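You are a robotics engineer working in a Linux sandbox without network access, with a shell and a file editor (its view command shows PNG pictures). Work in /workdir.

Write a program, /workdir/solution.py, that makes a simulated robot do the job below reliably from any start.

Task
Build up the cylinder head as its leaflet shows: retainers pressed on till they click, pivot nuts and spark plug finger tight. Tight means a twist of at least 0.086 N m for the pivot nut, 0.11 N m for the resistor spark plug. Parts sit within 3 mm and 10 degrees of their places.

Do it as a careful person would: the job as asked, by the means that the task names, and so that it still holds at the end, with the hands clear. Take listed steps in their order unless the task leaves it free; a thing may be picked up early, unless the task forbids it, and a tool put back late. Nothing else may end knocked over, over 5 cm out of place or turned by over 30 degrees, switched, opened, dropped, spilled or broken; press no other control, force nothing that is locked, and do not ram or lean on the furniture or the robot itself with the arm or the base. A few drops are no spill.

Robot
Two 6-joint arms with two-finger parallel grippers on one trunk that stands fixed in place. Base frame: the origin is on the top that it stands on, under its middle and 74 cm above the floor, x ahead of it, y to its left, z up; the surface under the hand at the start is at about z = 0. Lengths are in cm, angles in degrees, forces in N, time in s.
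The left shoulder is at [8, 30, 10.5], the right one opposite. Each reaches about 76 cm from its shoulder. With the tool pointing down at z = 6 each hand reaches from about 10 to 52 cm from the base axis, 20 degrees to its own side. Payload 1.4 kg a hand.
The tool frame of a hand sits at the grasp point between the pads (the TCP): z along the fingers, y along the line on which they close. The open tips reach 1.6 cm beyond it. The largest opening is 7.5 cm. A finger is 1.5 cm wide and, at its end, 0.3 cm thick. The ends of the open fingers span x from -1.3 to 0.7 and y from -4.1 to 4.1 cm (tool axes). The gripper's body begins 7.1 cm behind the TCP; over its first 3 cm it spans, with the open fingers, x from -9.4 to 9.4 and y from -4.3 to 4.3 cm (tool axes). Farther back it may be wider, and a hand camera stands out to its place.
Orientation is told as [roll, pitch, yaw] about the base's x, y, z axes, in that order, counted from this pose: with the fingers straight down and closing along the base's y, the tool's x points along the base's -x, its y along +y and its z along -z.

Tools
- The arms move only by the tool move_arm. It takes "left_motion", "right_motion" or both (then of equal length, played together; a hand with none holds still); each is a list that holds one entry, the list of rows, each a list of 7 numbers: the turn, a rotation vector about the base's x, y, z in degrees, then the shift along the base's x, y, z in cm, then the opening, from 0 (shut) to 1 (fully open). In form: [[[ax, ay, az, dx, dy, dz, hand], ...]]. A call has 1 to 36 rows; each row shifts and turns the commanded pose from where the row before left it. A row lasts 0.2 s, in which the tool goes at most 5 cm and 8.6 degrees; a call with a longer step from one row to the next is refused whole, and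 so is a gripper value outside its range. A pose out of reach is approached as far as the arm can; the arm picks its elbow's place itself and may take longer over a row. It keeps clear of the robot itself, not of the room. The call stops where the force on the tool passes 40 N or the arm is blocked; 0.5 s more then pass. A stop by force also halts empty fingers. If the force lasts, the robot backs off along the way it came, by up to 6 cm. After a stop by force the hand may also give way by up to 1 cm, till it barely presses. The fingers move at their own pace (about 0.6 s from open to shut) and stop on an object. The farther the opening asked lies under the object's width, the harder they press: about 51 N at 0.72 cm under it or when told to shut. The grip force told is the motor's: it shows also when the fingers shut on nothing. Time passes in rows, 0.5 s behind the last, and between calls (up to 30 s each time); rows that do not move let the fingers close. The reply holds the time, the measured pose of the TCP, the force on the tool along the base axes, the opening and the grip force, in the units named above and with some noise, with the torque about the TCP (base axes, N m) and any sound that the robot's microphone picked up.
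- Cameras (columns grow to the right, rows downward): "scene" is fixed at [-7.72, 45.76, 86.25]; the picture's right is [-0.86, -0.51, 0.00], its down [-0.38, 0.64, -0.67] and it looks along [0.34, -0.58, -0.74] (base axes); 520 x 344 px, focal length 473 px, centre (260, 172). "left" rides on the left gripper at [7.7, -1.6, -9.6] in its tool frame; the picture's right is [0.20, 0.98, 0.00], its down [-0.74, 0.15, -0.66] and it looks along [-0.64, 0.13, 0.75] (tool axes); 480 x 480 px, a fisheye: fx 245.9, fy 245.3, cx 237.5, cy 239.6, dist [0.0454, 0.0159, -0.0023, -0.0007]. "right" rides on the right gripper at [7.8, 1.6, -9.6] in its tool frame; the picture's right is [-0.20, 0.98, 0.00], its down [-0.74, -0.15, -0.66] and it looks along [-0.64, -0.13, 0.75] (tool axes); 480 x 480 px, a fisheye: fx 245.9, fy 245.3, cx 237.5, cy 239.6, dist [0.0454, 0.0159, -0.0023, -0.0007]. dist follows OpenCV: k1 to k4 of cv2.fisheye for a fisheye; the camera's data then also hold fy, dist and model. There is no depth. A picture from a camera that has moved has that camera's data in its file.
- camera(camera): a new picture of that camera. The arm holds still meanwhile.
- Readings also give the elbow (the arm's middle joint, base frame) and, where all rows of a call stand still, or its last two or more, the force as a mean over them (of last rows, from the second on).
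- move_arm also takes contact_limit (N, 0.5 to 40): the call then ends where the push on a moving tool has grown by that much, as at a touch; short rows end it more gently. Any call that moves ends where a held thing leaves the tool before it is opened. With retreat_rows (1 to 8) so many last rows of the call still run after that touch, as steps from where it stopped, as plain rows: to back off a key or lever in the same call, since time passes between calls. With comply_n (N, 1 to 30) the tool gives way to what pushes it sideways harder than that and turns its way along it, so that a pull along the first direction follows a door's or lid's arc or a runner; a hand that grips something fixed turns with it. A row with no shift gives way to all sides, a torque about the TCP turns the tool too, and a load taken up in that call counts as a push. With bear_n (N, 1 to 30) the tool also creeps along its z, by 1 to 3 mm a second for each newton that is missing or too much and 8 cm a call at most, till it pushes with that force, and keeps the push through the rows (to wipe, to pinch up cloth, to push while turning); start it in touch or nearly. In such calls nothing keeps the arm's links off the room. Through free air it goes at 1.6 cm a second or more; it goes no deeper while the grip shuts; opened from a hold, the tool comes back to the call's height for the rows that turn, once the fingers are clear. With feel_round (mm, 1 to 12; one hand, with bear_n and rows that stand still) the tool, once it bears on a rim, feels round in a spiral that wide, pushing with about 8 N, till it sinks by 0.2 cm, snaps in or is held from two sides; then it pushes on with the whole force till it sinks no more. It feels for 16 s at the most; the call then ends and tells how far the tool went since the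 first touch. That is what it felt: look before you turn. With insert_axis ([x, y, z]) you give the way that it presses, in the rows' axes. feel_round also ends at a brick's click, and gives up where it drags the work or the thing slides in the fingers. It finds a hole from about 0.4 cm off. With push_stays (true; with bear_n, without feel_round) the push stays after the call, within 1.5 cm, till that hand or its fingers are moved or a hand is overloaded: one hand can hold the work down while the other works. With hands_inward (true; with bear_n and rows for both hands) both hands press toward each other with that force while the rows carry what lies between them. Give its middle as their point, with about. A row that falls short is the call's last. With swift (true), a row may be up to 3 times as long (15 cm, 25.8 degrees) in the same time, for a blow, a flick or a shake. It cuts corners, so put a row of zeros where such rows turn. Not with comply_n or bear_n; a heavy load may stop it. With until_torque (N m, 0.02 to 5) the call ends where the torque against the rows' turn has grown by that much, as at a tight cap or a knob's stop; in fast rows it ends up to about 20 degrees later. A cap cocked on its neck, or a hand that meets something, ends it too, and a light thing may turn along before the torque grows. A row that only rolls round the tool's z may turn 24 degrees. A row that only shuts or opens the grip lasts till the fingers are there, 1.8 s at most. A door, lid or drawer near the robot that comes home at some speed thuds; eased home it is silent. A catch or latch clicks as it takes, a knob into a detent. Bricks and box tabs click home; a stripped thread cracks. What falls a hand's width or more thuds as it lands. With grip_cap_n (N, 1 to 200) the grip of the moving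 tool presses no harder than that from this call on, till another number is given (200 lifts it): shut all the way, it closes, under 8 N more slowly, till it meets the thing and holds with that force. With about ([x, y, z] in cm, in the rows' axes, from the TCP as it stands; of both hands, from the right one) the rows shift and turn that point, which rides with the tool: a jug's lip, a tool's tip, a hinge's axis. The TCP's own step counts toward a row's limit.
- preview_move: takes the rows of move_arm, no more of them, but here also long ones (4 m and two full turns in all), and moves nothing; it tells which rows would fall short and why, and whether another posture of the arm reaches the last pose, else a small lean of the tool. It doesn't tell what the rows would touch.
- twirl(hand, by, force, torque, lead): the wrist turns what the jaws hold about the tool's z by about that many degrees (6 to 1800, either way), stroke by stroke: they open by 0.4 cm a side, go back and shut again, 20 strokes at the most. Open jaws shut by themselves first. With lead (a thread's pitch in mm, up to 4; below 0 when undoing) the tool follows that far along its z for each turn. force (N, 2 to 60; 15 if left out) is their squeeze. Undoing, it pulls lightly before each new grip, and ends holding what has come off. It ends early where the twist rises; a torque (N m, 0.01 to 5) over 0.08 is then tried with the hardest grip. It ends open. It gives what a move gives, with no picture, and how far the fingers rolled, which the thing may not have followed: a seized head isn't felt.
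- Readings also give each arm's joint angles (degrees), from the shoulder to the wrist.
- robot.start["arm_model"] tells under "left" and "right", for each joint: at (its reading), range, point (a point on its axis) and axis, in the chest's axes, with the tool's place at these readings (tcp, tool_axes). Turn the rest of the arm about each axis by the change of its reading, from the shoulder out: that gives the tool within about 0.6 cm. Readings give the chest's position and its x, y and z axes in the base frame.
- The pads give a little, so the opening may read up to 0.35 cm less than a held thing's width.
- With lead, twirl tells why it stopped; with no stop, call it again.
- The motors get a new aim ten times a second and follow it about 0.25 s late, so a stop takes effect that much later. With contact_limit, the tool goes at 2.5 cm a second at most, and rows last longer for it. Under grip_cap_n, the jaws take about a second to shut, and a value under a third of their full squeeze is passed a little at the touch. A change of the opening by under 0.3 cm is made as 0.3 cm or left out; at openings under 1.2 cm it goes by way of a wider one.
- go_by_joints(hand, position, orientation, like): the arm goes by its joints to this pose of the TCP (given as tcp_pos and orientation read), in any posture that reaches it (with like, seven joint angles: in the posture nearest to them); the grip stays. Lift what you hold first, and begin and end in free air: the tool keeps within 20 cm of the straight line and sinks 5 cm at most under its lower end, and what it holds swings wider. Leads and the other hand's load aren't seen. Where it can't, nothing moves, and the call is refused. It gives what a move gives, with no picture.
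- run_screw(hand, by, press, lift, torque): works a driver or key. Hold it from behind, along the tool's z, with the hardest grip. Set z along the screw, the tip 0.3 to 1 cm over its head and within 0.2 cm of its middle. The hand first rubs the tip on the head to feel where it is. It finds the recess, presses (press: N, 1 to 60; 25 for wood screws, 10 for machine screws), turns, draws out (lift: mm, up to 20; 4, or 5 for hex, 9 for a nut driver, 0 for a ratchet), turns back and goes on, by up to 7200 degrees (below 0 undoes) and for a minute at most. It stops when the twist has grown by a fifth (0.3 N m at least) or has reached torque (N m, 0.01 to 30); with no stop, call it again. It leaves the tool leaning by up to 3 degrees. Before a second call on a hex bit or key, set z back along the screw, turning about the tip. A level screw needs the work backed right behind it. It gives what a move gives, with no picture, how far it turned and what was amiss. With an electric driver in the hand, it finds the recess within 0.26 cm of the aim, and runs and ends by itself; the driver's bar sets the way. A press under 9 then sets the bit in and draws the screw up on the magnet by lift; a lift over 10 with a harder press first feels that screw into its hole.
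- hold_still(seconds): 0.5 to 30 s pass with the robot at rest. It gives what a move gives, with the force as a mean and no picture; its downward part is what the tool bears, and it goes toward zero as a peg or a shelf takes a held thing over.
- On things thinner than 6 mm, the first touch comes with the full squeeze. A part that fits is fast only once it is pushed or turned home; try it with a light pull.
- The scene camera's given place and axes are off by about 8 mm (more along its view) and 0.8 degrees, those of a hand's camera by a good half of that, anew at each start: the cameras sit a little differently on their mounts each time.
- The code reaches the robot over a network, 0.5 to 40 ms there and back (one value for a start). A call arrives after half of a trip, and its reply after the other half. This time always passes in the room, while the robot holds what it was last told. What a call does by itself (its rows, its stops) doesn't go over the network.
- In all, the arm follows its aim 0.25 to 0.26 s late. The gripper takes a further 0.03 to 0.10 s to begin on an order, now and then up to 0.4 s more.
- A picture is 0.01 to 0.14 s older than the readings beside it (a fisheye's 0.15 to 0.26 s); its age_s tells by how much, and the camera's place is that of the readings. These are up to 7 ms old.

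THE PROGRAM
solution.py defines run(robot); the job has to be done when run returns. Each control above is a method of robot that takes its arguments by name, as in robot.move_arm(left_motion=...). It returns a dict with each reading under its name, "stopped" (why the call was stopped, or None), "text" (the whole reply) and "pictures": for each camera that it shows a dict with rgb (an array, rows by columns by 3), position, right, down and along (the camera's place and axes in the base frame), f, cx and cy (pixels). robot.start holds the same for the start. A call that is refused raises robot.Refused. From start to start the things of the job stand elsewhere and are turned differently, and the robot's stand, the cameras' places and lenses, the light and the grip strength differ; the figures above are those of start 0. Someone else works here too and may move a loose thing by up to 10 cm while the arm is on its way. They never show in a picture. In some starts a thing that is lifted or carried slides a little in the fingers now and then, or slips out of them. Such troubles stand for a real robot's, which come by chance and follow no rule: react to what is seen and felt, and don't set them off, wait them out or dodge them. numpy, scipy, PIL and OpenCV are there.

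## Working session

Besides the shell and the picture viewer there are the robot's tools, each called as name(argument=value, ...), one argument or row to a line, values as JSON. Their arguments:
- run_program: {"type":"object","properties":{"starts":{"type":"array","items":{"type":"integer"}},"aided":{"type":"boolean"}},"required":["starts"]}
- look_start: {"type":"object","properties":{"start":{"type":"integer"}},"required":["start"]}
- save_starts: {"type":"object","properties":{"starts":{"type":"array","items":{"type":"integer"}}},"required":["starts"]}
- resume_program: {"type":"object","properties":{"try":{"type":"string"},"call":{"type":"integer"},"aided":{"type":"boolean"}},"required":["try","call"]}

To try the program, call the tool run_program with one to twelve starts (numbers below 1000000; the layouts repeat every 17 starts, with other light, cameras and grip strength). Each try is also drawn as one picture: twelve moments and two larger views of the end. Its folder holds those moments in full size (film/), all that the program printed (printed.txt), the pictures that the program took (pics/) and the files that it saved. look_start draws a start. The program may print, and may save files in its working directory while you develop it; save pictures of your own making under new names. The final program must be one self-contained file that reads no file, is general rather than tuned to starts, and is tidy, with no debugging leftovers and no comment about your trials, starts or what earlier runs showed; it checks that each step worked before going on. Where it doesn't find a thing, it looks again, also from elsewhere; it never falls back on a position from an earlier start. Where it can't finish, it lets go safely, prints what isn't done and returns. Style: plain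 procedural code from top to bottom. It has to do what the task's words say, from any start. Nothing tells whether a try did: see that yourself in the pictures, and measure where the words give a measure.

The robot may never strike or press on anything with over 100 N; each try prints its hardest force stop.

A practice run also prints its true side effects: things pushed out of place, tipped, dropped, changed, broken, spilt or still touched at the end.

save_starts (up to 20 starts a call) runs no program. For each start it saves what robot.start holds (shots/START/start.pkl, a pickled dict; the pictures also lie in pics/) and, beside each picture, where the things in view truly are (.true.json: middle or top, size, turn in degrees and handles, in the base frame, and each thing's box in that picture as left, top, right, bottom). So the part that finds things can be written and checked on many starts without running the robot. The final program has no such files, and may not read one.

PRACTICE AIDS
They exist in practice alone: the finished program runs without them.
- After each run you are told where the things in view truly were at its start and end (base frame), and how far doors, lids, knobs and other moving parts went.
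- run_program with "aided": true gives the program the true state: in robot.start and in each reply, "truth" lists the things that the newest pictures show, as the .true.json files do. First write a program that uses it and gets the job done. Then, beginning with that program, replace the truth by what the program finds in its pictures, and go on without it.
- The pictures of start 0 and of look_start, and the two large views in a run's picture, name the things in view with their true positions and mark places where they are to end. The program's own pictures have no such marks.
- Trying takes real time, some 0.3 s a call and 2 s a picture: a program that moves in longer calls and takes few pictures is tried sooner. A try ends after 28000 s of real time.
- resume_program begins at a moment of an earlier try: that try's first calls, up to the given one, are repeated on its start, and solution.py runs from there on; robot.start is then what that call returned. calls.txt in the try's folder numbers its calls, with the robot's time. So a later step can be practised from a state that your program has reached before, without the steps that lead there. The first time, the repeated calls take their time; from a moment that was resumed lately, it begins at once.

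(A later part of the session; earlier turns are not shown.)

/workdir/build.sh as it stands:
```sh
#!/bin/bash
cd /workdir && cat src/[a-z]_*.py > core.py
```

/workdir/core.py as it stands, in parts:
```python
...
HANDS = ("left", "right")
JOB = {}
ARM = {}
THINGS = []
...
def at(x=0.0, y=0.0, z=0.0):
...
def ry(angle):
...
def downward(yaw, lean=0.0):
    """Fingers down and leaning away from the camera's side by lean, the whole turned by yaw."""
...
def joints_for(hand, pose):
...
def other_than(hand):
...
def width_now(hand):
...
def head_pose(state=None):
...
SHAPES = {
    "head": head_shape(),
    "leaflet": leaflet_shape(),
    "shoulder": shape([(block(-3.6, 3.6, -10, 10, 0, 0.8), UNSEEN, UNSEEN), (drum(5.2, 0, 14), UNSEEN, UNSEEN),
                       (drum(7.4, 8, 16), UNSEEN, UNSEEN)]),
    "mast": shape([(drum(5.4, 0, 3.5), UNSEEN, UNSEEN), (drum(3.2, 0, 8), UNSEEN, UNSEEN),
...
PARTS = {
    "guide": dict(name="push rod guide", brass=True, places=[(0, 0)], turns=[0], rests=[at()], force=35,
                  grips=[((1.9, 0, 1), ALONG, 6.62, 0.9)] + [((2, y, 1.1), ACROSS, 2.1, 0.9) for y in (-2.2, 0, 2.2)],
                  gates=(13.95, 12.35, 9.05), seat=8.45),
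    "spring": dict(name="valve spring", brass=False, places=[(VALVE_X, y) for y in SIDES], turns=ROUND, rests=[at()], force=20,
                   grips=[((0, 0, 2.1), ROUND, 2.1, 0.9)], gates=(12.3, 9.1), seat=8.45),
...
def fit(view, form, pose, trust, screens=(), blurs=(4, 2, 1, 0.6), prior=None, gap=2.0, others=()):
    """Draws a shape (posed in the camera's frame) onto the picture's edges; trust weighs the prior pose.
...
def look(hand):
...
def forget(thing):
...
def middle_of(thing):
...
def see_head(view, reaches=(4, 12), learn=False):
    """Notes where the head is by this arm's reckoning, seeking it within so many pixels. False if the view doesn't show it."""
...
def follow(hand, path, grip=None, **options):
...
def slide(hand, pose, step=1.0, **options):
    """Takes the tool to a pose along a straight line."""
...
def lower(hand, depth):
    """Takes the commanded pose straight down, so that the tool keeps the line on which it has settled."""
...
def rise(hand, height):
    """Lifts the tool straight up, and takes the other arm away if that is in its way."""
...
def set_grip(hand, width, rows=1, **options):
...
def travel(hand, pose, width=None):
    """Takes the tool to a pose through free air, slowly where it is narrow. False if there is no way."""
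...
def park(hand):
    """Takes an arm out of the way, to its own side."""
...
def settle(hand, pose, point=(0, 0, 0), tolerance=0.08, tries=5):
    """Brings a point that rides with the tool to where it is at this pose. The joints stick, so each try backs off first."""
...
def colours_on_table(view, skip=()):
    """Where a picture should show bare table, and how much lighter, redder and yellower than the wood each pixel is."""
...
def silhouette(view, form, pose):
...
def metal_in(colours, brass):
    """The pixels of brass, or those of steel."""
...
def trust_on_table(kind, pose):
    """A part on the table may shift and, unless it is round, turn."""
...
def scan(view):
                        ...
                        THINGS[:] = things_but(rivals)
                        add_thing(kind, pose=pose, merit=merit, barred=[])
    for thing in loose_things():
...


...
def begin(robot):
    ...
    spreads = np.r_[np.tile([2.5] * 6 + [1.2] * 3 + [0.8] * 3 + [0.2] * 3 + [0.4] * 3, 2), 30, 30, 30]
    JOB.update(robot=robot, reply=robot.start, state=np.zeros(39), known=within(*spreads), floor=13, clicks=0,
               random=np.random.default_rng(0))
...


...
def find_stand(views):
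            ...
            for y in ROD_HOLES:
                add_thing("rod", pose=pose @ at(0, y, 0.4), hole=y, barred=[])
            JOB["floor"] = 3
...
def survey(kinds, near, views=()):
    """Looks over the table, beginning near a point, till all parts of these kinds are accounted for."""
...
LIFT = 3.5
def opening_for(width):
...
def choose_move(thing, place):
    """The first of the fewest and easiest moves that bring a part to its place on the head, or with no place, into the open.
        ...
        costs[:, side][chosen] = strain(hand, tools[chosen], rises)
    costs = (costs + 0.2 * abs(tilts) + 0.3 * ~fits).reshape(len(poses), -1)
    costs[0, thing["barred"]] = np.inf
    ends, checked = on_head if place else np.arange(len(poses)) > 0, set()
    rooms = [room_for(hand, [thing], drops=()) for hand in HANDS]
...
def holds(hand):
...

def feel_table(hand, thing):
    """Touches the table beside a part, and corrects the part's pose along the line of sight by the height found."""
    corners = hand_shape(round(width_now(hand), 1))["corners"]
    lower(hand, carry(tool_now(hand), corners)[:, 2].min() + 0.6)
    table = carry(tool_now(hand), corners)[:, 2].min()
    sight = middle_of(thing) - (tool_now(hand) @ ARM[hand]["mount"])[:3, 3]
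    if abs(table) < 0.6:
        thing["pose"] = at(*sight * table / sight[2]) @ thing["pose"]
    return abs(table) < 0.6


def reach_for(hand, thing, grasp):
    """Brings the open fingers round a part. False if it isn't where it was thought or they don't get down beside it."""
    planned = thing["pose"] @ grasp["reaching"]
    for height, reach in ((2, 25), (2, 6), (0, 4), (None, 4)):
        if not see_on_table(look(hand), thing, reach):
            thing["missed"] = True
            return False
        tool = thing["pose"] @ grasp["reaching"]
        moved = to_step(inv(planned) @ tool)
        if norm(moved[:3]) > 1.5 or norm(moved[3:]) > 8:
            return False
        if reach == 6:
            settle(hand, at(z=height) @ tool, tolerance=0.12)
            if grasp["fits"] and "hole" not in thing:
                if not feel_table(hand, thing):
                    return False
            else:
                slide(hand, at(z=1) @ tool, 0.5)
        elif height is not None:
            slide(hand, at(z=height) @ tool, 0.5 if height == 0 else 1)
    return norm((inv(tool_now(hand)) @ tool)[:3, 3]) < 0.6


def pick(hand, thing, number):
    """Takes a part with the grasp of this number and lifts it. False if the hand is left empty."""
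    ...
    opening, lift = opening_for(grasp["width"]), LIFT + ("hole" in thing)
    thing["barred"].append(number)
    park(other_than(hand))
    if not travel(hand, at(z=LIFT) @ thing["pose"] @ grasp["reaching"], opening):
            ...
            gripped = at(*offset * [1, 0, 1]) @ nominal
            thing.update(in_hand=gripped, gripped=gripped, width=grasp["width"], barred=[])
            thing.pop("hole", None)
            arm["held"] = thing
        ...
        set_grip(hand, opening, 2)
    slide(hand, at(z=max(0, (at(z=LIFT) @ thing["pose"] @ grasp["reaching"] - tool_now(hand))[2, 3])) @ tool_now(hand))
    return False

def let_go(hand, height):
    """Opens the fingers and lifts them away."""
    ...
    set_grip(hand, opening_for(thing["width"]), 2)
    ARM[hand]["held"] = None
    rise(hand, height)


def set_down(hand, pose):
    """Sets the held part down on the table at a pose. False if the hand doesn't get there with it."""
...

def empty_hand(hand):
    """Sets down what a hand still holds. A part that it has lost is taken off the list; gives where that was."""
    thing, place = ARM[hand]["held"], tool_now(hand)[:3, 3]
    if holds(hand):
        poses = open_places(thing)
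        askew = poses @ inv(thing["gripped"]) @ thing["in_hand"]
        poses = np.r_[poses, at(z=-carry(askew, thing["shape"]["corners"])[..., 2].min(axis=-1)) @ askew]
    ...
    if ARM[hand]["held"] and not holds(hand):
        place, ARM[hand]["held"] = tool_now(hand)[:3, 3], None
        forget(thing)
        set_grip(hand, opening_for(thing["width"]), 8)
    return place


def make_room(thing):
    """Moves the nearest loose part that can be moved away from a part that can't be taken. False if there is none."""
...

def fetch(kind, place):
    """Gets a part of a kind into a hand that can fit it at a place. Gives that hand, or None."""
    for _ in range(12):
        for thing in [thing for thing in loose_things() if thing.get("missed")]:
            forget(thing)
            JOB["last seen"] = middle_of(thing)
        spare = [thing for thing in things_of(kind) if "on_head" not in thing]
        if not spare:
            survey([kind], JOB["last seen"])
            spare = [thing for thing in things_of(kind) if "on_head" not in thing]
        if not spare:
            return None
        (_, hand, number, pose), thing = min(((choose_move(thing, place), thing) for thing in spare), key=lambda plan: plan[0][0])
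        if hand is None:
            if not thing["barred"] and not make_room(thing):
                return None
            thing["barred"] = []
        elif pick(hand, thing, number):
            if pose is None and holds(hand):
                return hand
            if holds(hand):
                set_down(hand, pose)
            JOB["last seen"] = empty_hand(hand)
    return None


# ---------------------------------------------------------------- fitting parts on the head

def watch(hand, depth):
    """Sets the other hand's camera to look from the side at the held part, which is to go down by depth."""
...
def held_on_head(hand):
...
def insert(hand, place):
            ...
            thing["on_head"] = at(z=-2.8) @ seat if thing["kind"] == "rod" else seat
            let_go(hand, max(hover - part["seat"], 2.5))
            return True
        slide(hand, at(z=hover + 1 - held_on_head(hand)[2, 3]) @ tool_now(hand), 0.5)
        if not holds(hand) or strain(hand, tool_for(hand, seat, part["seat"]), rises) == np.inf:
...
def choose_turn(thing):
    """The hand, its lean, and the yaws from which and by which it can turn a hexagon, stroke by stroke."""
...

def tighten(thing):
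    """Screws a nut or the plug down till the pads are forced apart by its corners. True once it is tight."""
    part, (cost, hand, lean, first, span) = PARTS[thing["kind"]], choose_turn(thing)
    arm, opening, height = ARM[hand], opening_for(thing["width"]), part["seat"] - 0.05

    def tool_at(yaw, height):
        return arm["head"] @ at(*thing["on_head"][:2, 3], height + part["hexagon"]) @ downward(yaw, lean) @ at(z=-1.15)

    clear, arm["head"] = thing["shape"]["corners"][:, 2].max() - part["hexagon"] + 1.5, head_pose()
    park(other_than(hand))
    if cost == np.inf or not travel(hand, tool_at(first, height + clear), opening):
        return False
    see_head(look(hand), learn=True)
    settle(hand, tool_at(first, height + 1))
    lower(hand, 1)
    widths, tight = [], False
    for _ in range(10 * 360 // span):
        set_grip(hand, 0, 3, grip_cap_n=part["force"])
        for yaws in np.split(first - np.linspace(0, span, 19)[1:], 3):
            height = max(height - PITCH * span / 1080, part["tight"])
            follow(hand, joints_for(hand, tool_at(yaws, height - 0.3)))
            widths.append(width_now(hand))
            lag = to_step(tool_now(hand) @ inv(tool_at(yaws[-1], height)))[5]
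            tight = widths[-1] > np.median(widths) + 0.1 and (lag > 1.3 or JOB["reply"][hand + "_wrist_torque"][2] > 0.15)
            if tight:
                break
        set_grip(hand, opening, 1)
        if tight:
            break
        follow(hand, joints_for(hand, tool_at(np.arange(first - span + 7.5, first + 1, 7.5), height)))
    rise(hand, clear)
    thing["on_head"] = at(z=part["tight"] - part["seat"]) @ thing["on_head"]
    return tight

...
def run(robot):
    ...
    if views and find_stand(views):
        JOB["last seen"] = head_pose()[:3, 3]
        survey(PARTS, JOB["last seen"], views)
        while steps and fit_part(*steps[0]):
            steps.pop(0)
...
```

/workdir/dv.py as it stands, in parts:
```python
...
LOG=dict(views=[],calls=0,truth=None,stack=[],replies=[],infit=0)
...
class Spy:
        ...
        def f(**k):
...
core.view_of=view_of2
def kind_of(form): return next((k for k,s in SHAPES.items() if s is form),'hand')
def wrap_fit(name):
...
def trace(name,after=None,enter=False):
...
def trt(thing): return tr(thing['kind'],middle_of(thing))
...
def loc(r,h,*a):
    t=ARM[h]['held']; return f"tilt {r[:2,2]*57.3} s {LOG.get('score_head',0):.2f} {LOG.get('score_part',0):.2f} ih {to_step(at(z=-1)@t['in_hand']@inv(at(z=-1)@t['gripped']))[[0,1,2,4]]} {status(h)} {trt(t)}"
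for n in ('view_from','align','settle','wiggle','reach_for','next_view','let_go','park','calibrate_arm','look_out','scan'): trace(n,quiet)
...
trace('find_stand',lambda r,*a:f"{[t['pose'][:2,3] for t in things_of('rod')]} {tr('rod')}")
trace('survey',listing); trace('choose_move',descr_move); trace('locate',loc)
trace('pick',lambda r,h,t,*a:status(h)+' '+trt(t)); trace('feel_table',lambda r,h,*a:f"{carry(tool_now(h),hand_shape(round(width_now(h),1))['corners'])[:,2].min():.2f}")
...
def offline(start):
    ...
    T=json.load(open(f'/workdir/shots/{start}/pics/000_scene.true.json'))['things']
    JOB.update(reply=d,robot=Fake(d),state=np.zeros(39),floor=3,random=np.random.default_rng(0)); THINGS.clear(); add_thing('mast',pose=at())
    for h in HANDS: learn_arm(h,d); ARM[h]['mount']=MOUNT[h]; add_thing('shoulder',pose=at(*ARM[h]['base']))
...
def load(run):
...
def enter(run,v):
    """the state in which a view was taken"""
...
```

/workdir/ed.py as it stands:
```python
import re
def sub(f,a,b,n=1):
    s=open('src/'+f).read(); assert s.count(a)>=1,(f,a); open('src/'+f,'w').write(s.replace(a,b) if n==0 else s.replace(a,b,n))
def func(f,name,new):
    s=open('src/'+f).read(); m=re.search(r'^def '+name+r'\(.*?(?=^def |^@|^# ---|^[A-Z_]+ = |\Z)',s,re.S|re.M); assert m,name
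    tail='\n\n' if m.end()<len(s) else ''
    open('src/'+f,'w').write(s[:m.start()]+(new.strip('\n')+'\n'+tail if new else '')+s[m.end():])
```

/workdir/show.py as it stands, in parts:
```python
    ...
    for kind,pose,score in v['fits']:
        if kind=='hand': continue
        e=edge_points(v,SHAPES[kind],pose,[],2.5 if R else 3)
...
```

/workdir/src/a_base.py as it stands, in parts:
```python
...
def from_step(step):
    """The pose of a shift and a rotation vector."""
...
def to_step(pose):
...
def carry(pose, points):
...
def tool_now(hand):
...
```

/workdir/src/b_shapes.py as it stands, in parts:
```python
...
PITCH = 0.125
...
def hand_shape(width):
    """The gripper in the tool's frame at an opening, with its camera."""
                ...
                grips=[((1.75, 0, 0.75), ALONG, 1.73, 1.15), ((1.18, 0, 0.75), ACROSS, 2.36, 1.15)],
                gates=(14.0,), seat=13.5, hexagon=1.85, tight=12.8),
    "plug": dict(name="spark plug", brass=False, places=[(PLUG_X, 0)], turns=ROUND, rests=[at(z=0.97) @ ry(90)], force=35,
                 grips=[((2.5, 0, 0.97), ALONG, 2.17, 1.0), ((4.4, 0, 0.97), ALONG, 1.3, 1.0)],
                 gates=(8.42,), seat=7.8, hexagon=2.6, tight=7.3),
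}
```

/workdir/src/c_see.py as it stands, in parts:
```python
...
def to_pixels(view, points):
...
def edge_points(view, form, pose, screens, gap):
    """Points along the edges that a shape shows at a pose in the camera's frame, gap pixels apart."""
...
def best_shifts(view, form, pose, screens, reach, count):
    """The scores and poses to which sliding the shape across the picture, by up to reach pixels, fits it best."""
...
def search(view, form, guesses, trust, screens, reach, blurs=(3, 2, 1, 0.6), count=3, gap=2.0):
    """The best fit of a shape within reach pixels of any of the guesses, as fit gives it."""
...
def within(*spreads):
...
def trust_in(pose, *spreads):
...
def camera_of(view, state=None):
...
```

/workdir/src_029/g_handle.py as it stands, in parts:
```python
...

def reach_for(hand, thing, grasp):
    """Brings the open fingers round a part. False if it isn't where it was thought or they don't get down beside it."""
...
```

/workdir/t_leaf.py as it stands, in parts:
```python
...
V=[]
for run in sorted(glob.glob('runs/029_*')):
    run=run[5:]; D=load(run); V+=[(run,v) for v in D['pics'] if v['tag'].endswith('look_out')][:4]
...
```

```bash
cd /workdir && python3 - <<'EOF'
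from ed import *
func('g_handle.py','see_in_hand','''
def slid_to(thing, in_hand):
    """The nearest pose in the hand to which a part gets by sliding along the pads and swinging between them."""
    slid = to_step(at(z=-1) @ in_hand @ inv(at(z=-1) @ thing["gripped"])) * [1, 0, 1, 0, 1, 0]
    return at(z=1) @ from_step(slid) @ at(z=-1) @ thing["gripped"]


def see_in_hand(view, others=()):
    """Corrects the pose of the held part in the hand. Gives the share of its edges that were found."""
    mount, thing = ARM[view["hand"]]["mount"], ARM[view["hand"]]["held"]
    form, screens, rest = thing.get("detail", thing["shape"]), screens_in(view, [thing]), thing["gripped"]
    trust = trust_in(at(z=-1) @ rest, 0.15, 0.06, 0.15 if others else 0.03, 0.7, 2.5, 0.7)
    pose, score, _ = fit(view, form, inv(mount) @ thing["in_hand"], trust, screens, (2, 1, 0.6), inv(mount) @ rest, 1.5, others)
    guesses = [inv(mount) @ at(z=1 + shift) @ ry(swing) @ at(z=-1) @ rest
               for swing in range(-36, 37, 12) for shift in ((-0.5, 0, 0.5, 1) if others else (0,))]
    starts = sorted((start for guess in guesses for start in best_shifts(view, form, guess, screens, 15, 1)), key=lambda start: -start[0])
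    for _, start in starts[:4]:
        other = fit(view, form, start, trust, screens, (4, 2, 1, 0.6), inv(mount) @ slid_to(thing, mount @ start), 1.5, others)
        if other[1] > score + 0.09:
            pose, score = other[:2]
    if score > 0.35:
        thing["in_hand"], moved = mount @ pose, to_step(inv(rest) @ mount @ pose)
        if moved @ trust @ moved > 12:
            thing["gripped"] = slid_to(thing, thing["in_hand"])
    return score
''')
func('g_handle.py','see_on_table','''
def see_in_stand(view, rod, reach):
    """Corrects the poses of the stand and of a rod in it. False if the rod isn't there."""
    camera, stand = camera_of(view), things_of("stand")[0]
    pose, score, _ = search(view, stand["shape"], [inv(camera) @ stand["pose"]], trust_on_table("stand", stand["pose"]),
                            screens_in(view, [stand]), reach)
    if score > 0.4:
        for thing in [stand, *[thing for thing in THINGS if "hole" in thing]][::-1]:
            thing["pose"] = camera @ pose @ inv(stand["pose"]) @ thing["pose"]
    upright = inv(camera) @ stand["pose"] @ at(0, rod["hole"], 0.4)
    pose, score, _ = search(view, rod["shape"], [upright], within(0.03, 0.03, 0.005, 1.5, 1.5, 0.1), screens_in(view, [rod]), 0,
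                            (8, 5, 3, 2, 1, 0.6))
    rod["pose"] = camera @ pose
    return score > 0.45


def see_on_table(view, thing, reach):
    """Corrects the pose of a part that rests on the table or in the stand. False if it isn't there."""
    if "hole" in thing:
        return see_in_stand(view, thing, reach)
    camera, form, screens = camera_of(view), thing["shape"], screens_in(view, [thing])
    trust = trust_on_table(thing["kind"], thing["pose"])
    pose, score, _ = search(view, form, [inv(camera) @ thing["pose"]], trust, screens, reach, gap=1.5)
    if thing["kind"] == "spring":
        fits = [(*search(view, coil, [pose], trust, screens, 10, (1.5, 1, 0.6), 2), coil) for coil in map(coil_shape, range(0, 360, 30))]
        pose, coil_score, _, thing["detail"] = max(fits, key=lambda result: result[1])
        score = max(score, coil_score)
    metal = metal_in(colours_on_table(view, [thing])[1], PARTS[thing["kind"]]["brass"])
    there = score > 0.4 and metal[silhouette(view, form, pose)].mean() > 0.3
    if there:
        thing["pose"] = camera @ pose
    return there
''')
EOF
./build.sh; cat > t_spring5.py <<'EOF'
from dv import *
import glob
I=[]
for run in sorted(glob.glob('runs/029_*')):
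    run=run[5:]; D=load(run); out=[]; P=D['pics']
    for i,v in enumerate(P):
        if v['tag'].endswith('reach_for') and v['fits'] and v['fits'][0][0]=='spring' and len(out)<9:
            old=v['fits'][0]; enter(run,v); o=(camera_of(v)@old[1])[:3,3]; t=min(things_of('spring'),key=lambda t:norm(place_of(t)[:3,3]-o)); v['fits']=[]
            say0=sys.stdout; sys.stdout=open('/dev/null','w'); ok=core.see_on_table(v,t,25); sys.stdout=say0
            lean=np.degrees(np.arcsin(tool_now(v['hand'])[2,0]*-1))
            out.append(f"{v['call']} l{lean:.0f} z{t['pose'][2,3]:.1f} {o[:2]}>{t['pose'][:2,3]} {old[2]:.2f}>{max(f[2] for f in v['fits'][1:]):.2f}{'' if ok else ' NO'}")
            if len(out) in (2,):
                pose=inv(camera_of(v))@t['pose']; R=40; c=to_pixels(v,carry(pose,[[0,0,1.5]]))[0].clip(R,480-R).astype(int)
                im=v['rgb'][c[1]-R:c[1]+R,c[0]-R:c[0]+R,::-1].astype(np.float32); im=cv2.resize((255*(im/np.percentile(im,99.5)).clip(0,1)**.8).astype(np.uint8),(320,320),interpolation=cv2.INTER_CUBIC)
                for p in edge_points(v,SHAPES['spring'],pose,[],2.5)['pixels']: cv2.circle(im,tuple(((p-c+R+.5)*4-.5).round().astype(int).tolist()),1,(0,0,255),-1)
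                I.append(im)
    if run[4:] in('start0','start6','start12','start10'): print(run,*out,sep='\n  ')
I=I[:10]; cv2.imwrite('v/a.png',np.vstack([np.hstack(I[:5]),np.hstack(I[5:])]))
EOF
rm -f v/a.png; time OMP_NUM_THREADS=1 python3 t_spring5.py
```

```text
029_start0
  116 l14 z-0.0 [13.81  3.38]>[12.94  2.1 ] 0.27>0.29 NO
  119 l19 z0.0 [20.66 -4.8 ]>[20.09 -4.72] 0.54>0.69
  121 l19 z0.0 [20.19 -4.72]>[20.08 -4.7 ] 0.61>0.66
  127 l21 z0.5 [19.87 -4.67]>[20.11 -4.59] 0.49>0.52
  129 l20 z0.5 [20.93 -4.76]>[19.99 -4.38] 0.53>0.48
  133 l-15 z0.5 [20.07 -4.95]>[19.93 -4.9 ] 0.66>0.74
  135 l-15 z0.5 [19.84 -4.92]>[19.74 -4.8 ] 0.55>0.64
  139 l-16 z0.6 [20.08 -4.97]>[20.12 -4.9 ] 0.52>0.67
  141 l-15 z0.6 [19.81 -4.84]>[19.91 -4.88] 0.54>0.62
029_start10
  106 l19 z0.0 [44.2  30.78]>[44.15 30.75] 0.58>0.72
  108 l20 z-0.0 [44.11 30.73]>[44.09 30.7 ] 0.56>0.70
  110 l20 z0.1 [44.01 30.71]>[44.02 30.63] 0.50>0.62
  112 l20 z0.1 [44.14 30.64]>[44.09 30.57] 0.56>0.63
029_start12
  133 l15 z0.0 [19.26 -9.41]>[19.31 -9.19] 0.60>0.73
  135 l15 z0.0 [19.35 -9.26]>[19.27 -9.26] 0.54>0.73
  142 l15 z0.0 [19.43 -9.25]>[19.39 -9.34] 0.56>0.69
  144 l15 z0.0 [19.39 -9.18]>[19.38 -9.28] 0.55>0.70
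  185 l31 z0.0 [47.24  7.93]>[47.2   7.82] 0.58>0.66
  187 l30 z0.0 [47.09  7.65]>[47.04  7.59] 0.54>0.65
  194 l31 z0.2 [46.74  7.43]>[46.7   7.31] 0.51>0.61
  196 l30 z0.2 [46.85  7.8 ]>[46.83  7.67] 0.65>0.58
  199 l30 z0.2 [47.42  7.88]>[46.63  7.55] 0.54>0.72
029_start6
  145 l15 z0.0 [35.47 22.68]>[35.36 22.66] 0.56>0.73
  147 l15 z0.0 [35.52 22.63]>[35.36 22.63] 0.61>0.69
  151 l15 z0.1 [35.4  22.54]>[35.25 22.51] 0.55>0.70
  153 l15 z0.1 [35.46 22.48]>[35.34 22.46] 0.57>0.69
  184 l15 z0.0 [13.21  9.67]>[13.15  9.81] 0.54>0.68
  186 l15 z0.0 [13.28  9.79]>[13.19  9.9 ] 0.54>0.64
  191 l15 z0.1 [13.19  9.78]>[13.19  9.9 ] 0.55>0.60
  193 l15 z0.1 [13.31  9.82]>[13.23  9.87] 0.52>0.65
  228 l16 z-0.0 [28.61 23.84]>[28.51 23.87] 0.56>0.65
real	1m39.493s
user	1m35.879s
sys	0m3.026s
```

View /workdir/v/a.png

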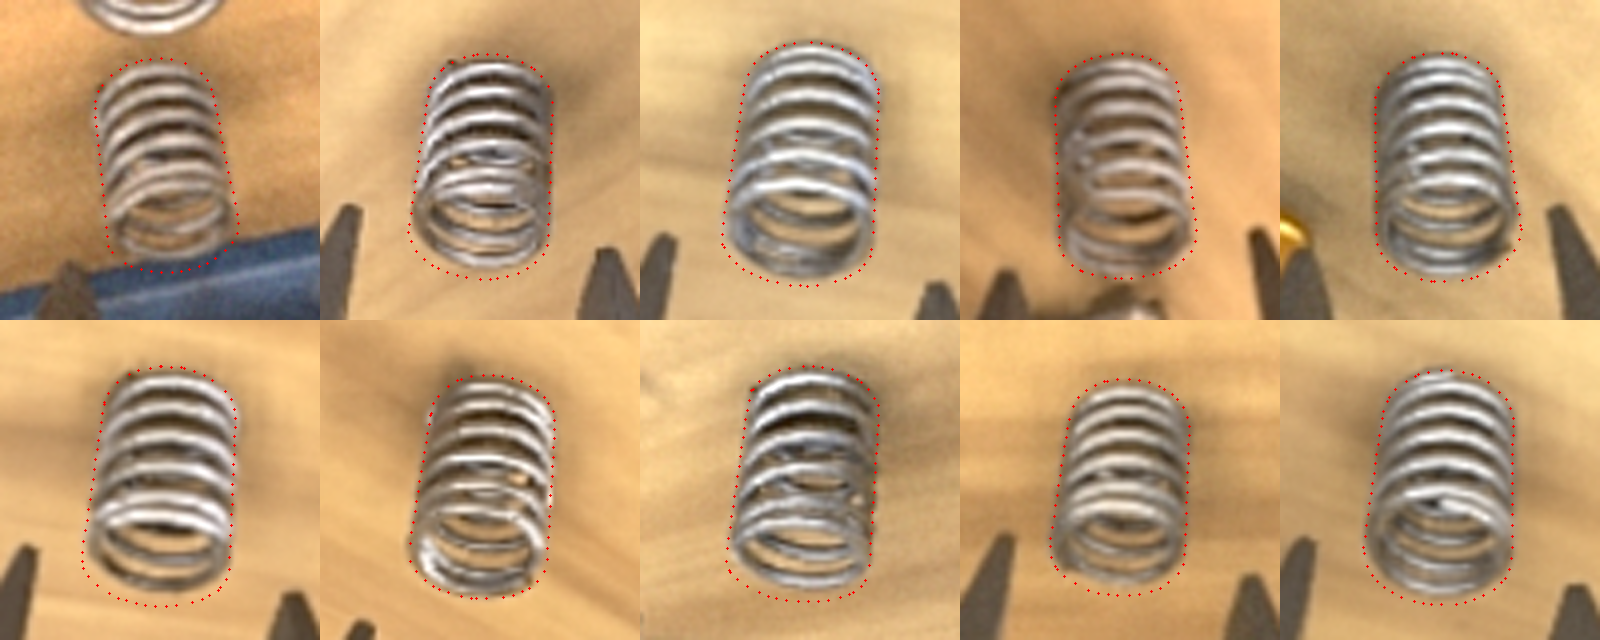

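```bash
cd /workdir && python3 - <<'EOF'
from ed import *
func('g_handle.py','feel_table','''
def feel_table(hand, thing):
    """Touches the table beside a part, and corrects the part's pose along the line of sight by the height found."""
    corners, level = hand_shape(round(width_now(hand), 1))["corners"], thing.get("level", 0)
    depth = carry(tool_now(hand), corners)[:, 2].min() - level + 0.8
    sight = middle_of(thing) - (tool_now(hand) @ ARM[hand]["mount"])[:3, 3]
    lower(hand, depth)
    table = carry(tool_now(hand), corners)[:, 2].min()
    if abs(table) < 0.7:
        thing.update(pose=at(*sight * (table - level) / sight[2]) @ thing["pose"], level=table)
        lower(hand, -depth)
    return abs(table) < 0.7
''')
func('g_handle.py','reach_for','''
def reach_for(hand, thing, grasp):
    """Brings the open fingers round a part. False if it isn't where it was thought or they don't get down beside it."""
    planned = thing["pose"] @ grasp["reaching"]
    for reach in (25, 8, 5):
        if not see_on_table(look(hand), thing, reach):
            thing["missed"] = True
            return False
        tool = thing["pose"] @ grasp["reaching"]
        moved = to_step(inv(planned) @ tool)
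        if norm(moved[:3]) > 2 or norm(moved[3:]) > 12:
            return False
        if reach == 25:
            slide(hand, at(z=2.3) @ tool)
        else:
            settle(hand, at(z=2.3) @ tool, tolerance=0.025 * reach, tries=4)
        if reach == 8 and "hole" not in thing and not feel_table(hand, thing):
            return False
    for most in (3, 0.6):
        if (tool_now(hand) - tool)[2, 3] > 0.12:
            lower(hand, min((tool_now(hand) - tool)[2, 3], most))
    return norm((inv(tool_now(hand)) @ tool)[:3, 3] * [1, 1, 1.4]) < 0.55
''')
sub('g_handle.py','''    thing["barred"].append(number)
''','''    thing["tried"].append((hand, thing["pose"] @ grasp["reaching"]))
''')
sub('g_handle.py','''width=grasp["width"], barred=[])
            thing.pop("hole", None)''','''width=grasp["width"], tried=[], level=0)
            thing.pop("hole", None)''')
sub('g_handle.py','''    slide(hand, at(z=max(0, (at(z=LIFT) @ thing["pose"] @ grasp["reaching"] - tool_now(hand))[2, 3])) @ tool_now(hand))
''','''    rise(hand, max(0, (at(z=LIFT) @ thing["pose"] @ grasp["reaching"] - tool_now(hand))[2, 3]))
''')
func('g_handle.py','fetch','''
def fetch(kind, place):
    """Gets a part of a kind into a hand that can fit it at a place. Gives that hand, or None."""
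    for _ in range(16):
        for hand in HANDS:
            if ARM[hand]["held"]:
                return hand if ARM[hand]["held"]["kind"] == kind else None
        for thing in [thing for thing in THINGS if thing.get("missed")]:
            lose(thing, middle_of(thing))
        while JOB["lost"]:
            survey(*JOB["lost"].pop())
        spare = [thing for thing in things_of(kind) if "on_head" not in thing]
        if not spare:
            survey([kind], head_pose()[:3, 3])
            spare = [thing for thing in things_of(kind) if "on_head" not in thing]
        if not spare:
            return None
        (_, hand, number, pose), thing = min(((choose_move(thing, place), thing) for thing in spare), key=lambda plan: plan[0][0])
        if hand is None:
            if not make_room(thing):
                return None
        elif pick(hand, thing, number):
            if pose is None and holds(hand):
                return hand
            if holds(hand):
                set_down(hand, pose)
            empty_hand(hand)
    return None
''')
sub('g_handle.py','''def empty_hand(hand):
    """Sets down what a hand still holds. A part that it has lost is taken off the list; gives where that was."""
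    thing, place = ARM[hand]["held"], tool_now(hand)[:3, 3]
''','''def lose(thing, place):
    """Takes a part off the list, to be sought round a place."""
    forget(thing)
    JOB["lost"].append(([thing["kind"]], place))


def empty_hand(hand):
    """Sets down what a hand still holds, or notes that it has lost it."""
    thing = ARM[hand]["held"]
''')
sub('g_handle.py','''        place, ARM[hand]["held"] = tool_now(hand)[:3, 3], None
        forget(thing)
        set_grip(hand, opening_for(thing["width"]), 8)
    return place
''','''        ARM[hand]["held"] = None
        lose(thing, tool_now(hand)[:3, 3])
        set_grip(hand, opening_for(thing["width"]), 8)
''')
sub('g_handle.py','''askew = poses @ inv(thing["gripped"]) @ thing["in_hand"]''','''askew = poses @ inv(thing["taken"]) @ thing["in_hand"]''')
sub('g_handle.py','''thing.update(in_hand=gripped, gripped=gripped,''','''thing.update(in_hand=gripped, gripped=gripped, taken=gripped,''')
sub('e_find.py','merit=merit, barred=[])','merit=merit, tried=[])')
sub('e_survey.py','hole=y, barred=[])','hole=y, tried=[])')
sub('e_survey.py','floor=13, clicks=0,','floor=13, clicks=0, lost=[],')
sub('f_plan.py','''    costs = (costs + 0.2 * abs(tilts) + 0.3 * ~fits).reshape(len(poses), -1)
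    costs[0, thing["barred"]] = np.inf
''','''    for hand, tool in thing["tried"]:
        costs[0, HANDS.index(hand)] += 1.5 * np.exp(-(norm(tools[0, :, :3, :3] - tool[:3, :3], axis=(1, 2)) / 0.5) ** 2)
    costs = (costs + 0.2 * abs(tilts) + 0.3 * ~fits).reshape(len(poses), -1)
''')
sub('h_fit.py','''        JOB["last seen"] = empty_hand(hand)
''','''        empty_hand(hand)
''')
sub('h_fit.py','''        JOB["last seen"] = head_pose()[:3, 3]
        survey(PARTS, JOB["last seen"], views)
''','''        survey(PARTS, head_pose()[:3, 3], views)
''')
func('h_fit.py','tighten','''
def tighten(thing):
    """Screws a nut or the plug down till it twice in a row resists more than its twist. True once it is tight."""
    part, (cost, hand, lean, first, span) = PARTS[thing["kind"]], choose_turn(thing)
    arm, opening, height = ARM[hand], opening_for(thing["width"]), part["seat"] - 0.05

    def tool_at(yaw, height):
        return arm["head"] @ at(*thing["on_head"][:2, 3], height + part["hexagon"]) @ downward(yaw, lean) @ at(z=-1.15)

    clear, arm["head"] = thing["shape"]["corners"][:, 2].max() - part["hexagon"] + 1.5, head_pose()
    park(other_than(hand))
    if cost == np.inf or not travel(hand, tool_at(first, height + clear), opening):
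        return False
    see_head(look(hand), learn=True)
    settle(hand, tool_at(first, height + 1))
    lower(hand, 1)
    resisted = tight = False
    for _ in range(11 * 360 // span):
        set_grip(hand, 0, 3, grip_cap_n=part["force"])
        turns = np.linspace(0, span, 19)[1:]
        follow(hand, joints_for(hand, tool_at(first - turns, height - 0.3)), until_torque=part["twist"])
        turned = to_step(tool_at(first, height) @ inv(tool_now(hand)))[5]
        tight, resisted = resisted and bool(JOB["reply"]["stopped"]) and turned < 85, bool(JOB["reply"]["stopped"])
        height = max(height - PITCH * turned / 360, part["tight"])
        set_grip(hand, opening, 1)
        if tight:
            break
        follow(hand, joints_for(hand, tool_at(first - np.linspace(turned, 0, int(abs(turned) / 7.5) + 2)[1:], height)))
    rise(hand, clear)
    thing["on_head"] = at(z=part["tight"] - part["seat"]) @ thing["on_head"]
    see_seated(hand, thing, False)
    return tight
''')
sub('b_shapes.py','hexagon=1.85, tight=12.8)','hexagon=1.85, tight=12.8, twist=0.14)')
sub('b_shapes.py','hexagon=2.6, tight=7.3)','hexagon=2.6, tight=7.3, twist=0.18)')
func('h_fit.py','locate','''
def look_at_head(hand, watched, thing):
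    """A view by a hand, and the further views that fit takes: that of the other hand if it watches."""
    own = look(hand)
    see_head(own)
    if not watched:
        return own, []
    side = look(other_than(hand))
    link = inv(camera_of(side)) @ ARM[side["hand"]]["head"] @ inv(ARM[hand]["head"]) @ camera_of(own)
    return own, [(side, link, screens_in(side, [thing]))]


def locate(hand, watched):
    """The held part's pose on the head, as the cameras show it."""
    see_in_hand(*look_at_head(hand, watched, ARM[hand]["held"]))
    return held_on_head(hand)


def see_seated(hand, thing, watched):
    """How far a part on the head is from where it was put, and the share of its edges that were found."""
    own, others = look_at_head(hand, watched, thing)
    seat, form = inv(camera_of(own)) @ ARM[hand]["head"] @ thing["on_head"], thing.get("detail", thing["shape"])
    pose, score, _ = fit(own, form, seat, within(0.15, 0.15, 0.3, 3, 3, 10), screens_in(own, [thing]), (3, 2, 1, 0.6), gap=1.5, others=others)
    return to_step(inv(seat) @ pose), score
''')
sub('h_fit.py','''            let_go(hand, max(hover - part["seat"], 2.5))
''','''            let_go(hand, max(hover - part["seat"], 2.5))
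            see_seated(hand, thing, watched)
''')
EOF
sed -i 's/barred=\[\]/tried=[]/; s/floor=3,random/floor=3,lost=[],random/' dv.py
python3 - <<'EOF'
s=open('/workdir/dv.py').read()
s=s.replace("""@inv(at(z=-1)@t['gripped']))""","""@inv(at(z=-1)@t['taken']))""")
s=s.replace("trace('survey',listing)","trace('see_seated',lambda r,h,t,*a:trt(t)); trace('rise',lambda *a:None)\ntrace('survey',listing)")
s=s.replace("""f"{LOG['score_part']:.2f} {middle_of(t)}\"""","""f"{max(f[2] for f in v['fits'][-12:] if f[0]!='stand'):.2f} {middle_of(t)}\"""")
s=s.replace("if s is form),'hand')","if s is form),'coil' if len(form['firsts'])>60 else 'hand')")
open('/workdir/dv.py','w').write(s)
s=open('/workdir/show.py').read().replace("if kind=='hand': continue","if kind=='hand' or kind=='coil' and score<max(f[2] for f in v['fits'] if f[0]=='coil'): continue\n        kind=kind.replace('coil','spring')")
open('/workdir/show.py','w').write(s)
EOF
./build.sh; python3 -m pyflakes core.py 2>/dev/null | head; ls shots | tr '\n' ' '; (OMP_NUM_THREADS=1 python3 t_plan.py 0 1 2 3 4 5 6 7 8 > p1.txt & OMP_NUM_THREADS=1 python3 t_plan.py 9 10 11 12 13 14 15 16 > p2.txt; wait); cat p1.txt p2.txt | grep -E "NONE|start|Error|line" | cut -c1-150 | grep -B1 -E "NONE|Error"
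```

```text
0 1 10 11 12 13 14 15 16 2 3 4 5 6 7 8 9 start 8 [37. -4.  0.] 18
   rocker [47. -4.] ['NONE'] 0.5
```

```bash
cd /workdir && ls && cat solution.py && wc -l src/* core.py && cat build.sh
```

```text
__pycache__
ba.py
ba_fing.pkl
ba_fing.py
ba_head.pkl
ba_head.py
ba_parts.py
bb.py
build.sh
cal1.pkl
cal1.py
cal2.py
ck
core.py
crop.py
dev.py
dv.py
dv_old.py
dv_old2.py
ed.py
first.py
kin.py
models.py
mont.py
p1.txt
p2.txt
pics
pr.sh
pv.py
rp.py
runs
sfm0.pkl
sfm0.py
shots
show.py
solution.py
springs.pkl
src
src_029
src_old
start0
sv.py
t1.py
t10.py
t11.py
t12.py
t13.py
t14.py
t15.py
t16.py
t17.py
t2.py
t3.py
t4.py
t5.py
t6.py
t7.py
t8.py
t9.py
t_body.py
t_col.py
t_head.py
t_head2.py
t_lag.py
t_leaf.py
t_plan.py
t_rim.py
t_spring.py
t_spring2.py
t_spring3.py
t_spring4.py
t_spring5.py
t_tight.py
v
vis.py
zoom.py
import sys; sys.path.insert(0,'/workdir')
from dv import run
   191 src/a_base.py
   197 src/b_shapes.py
   267 src/c_see.py
   207 src/d_move.py
   168 src/e_find.py
   164 src/e_survey.py
   108 src/f_plan.py
   215 src/g_handle.py
   223 src/h_fit.py
  1740 core.py
  3480 total
#!/bin/bash
cd /workdir && cat src/[a-z]_*.py > core.py
```

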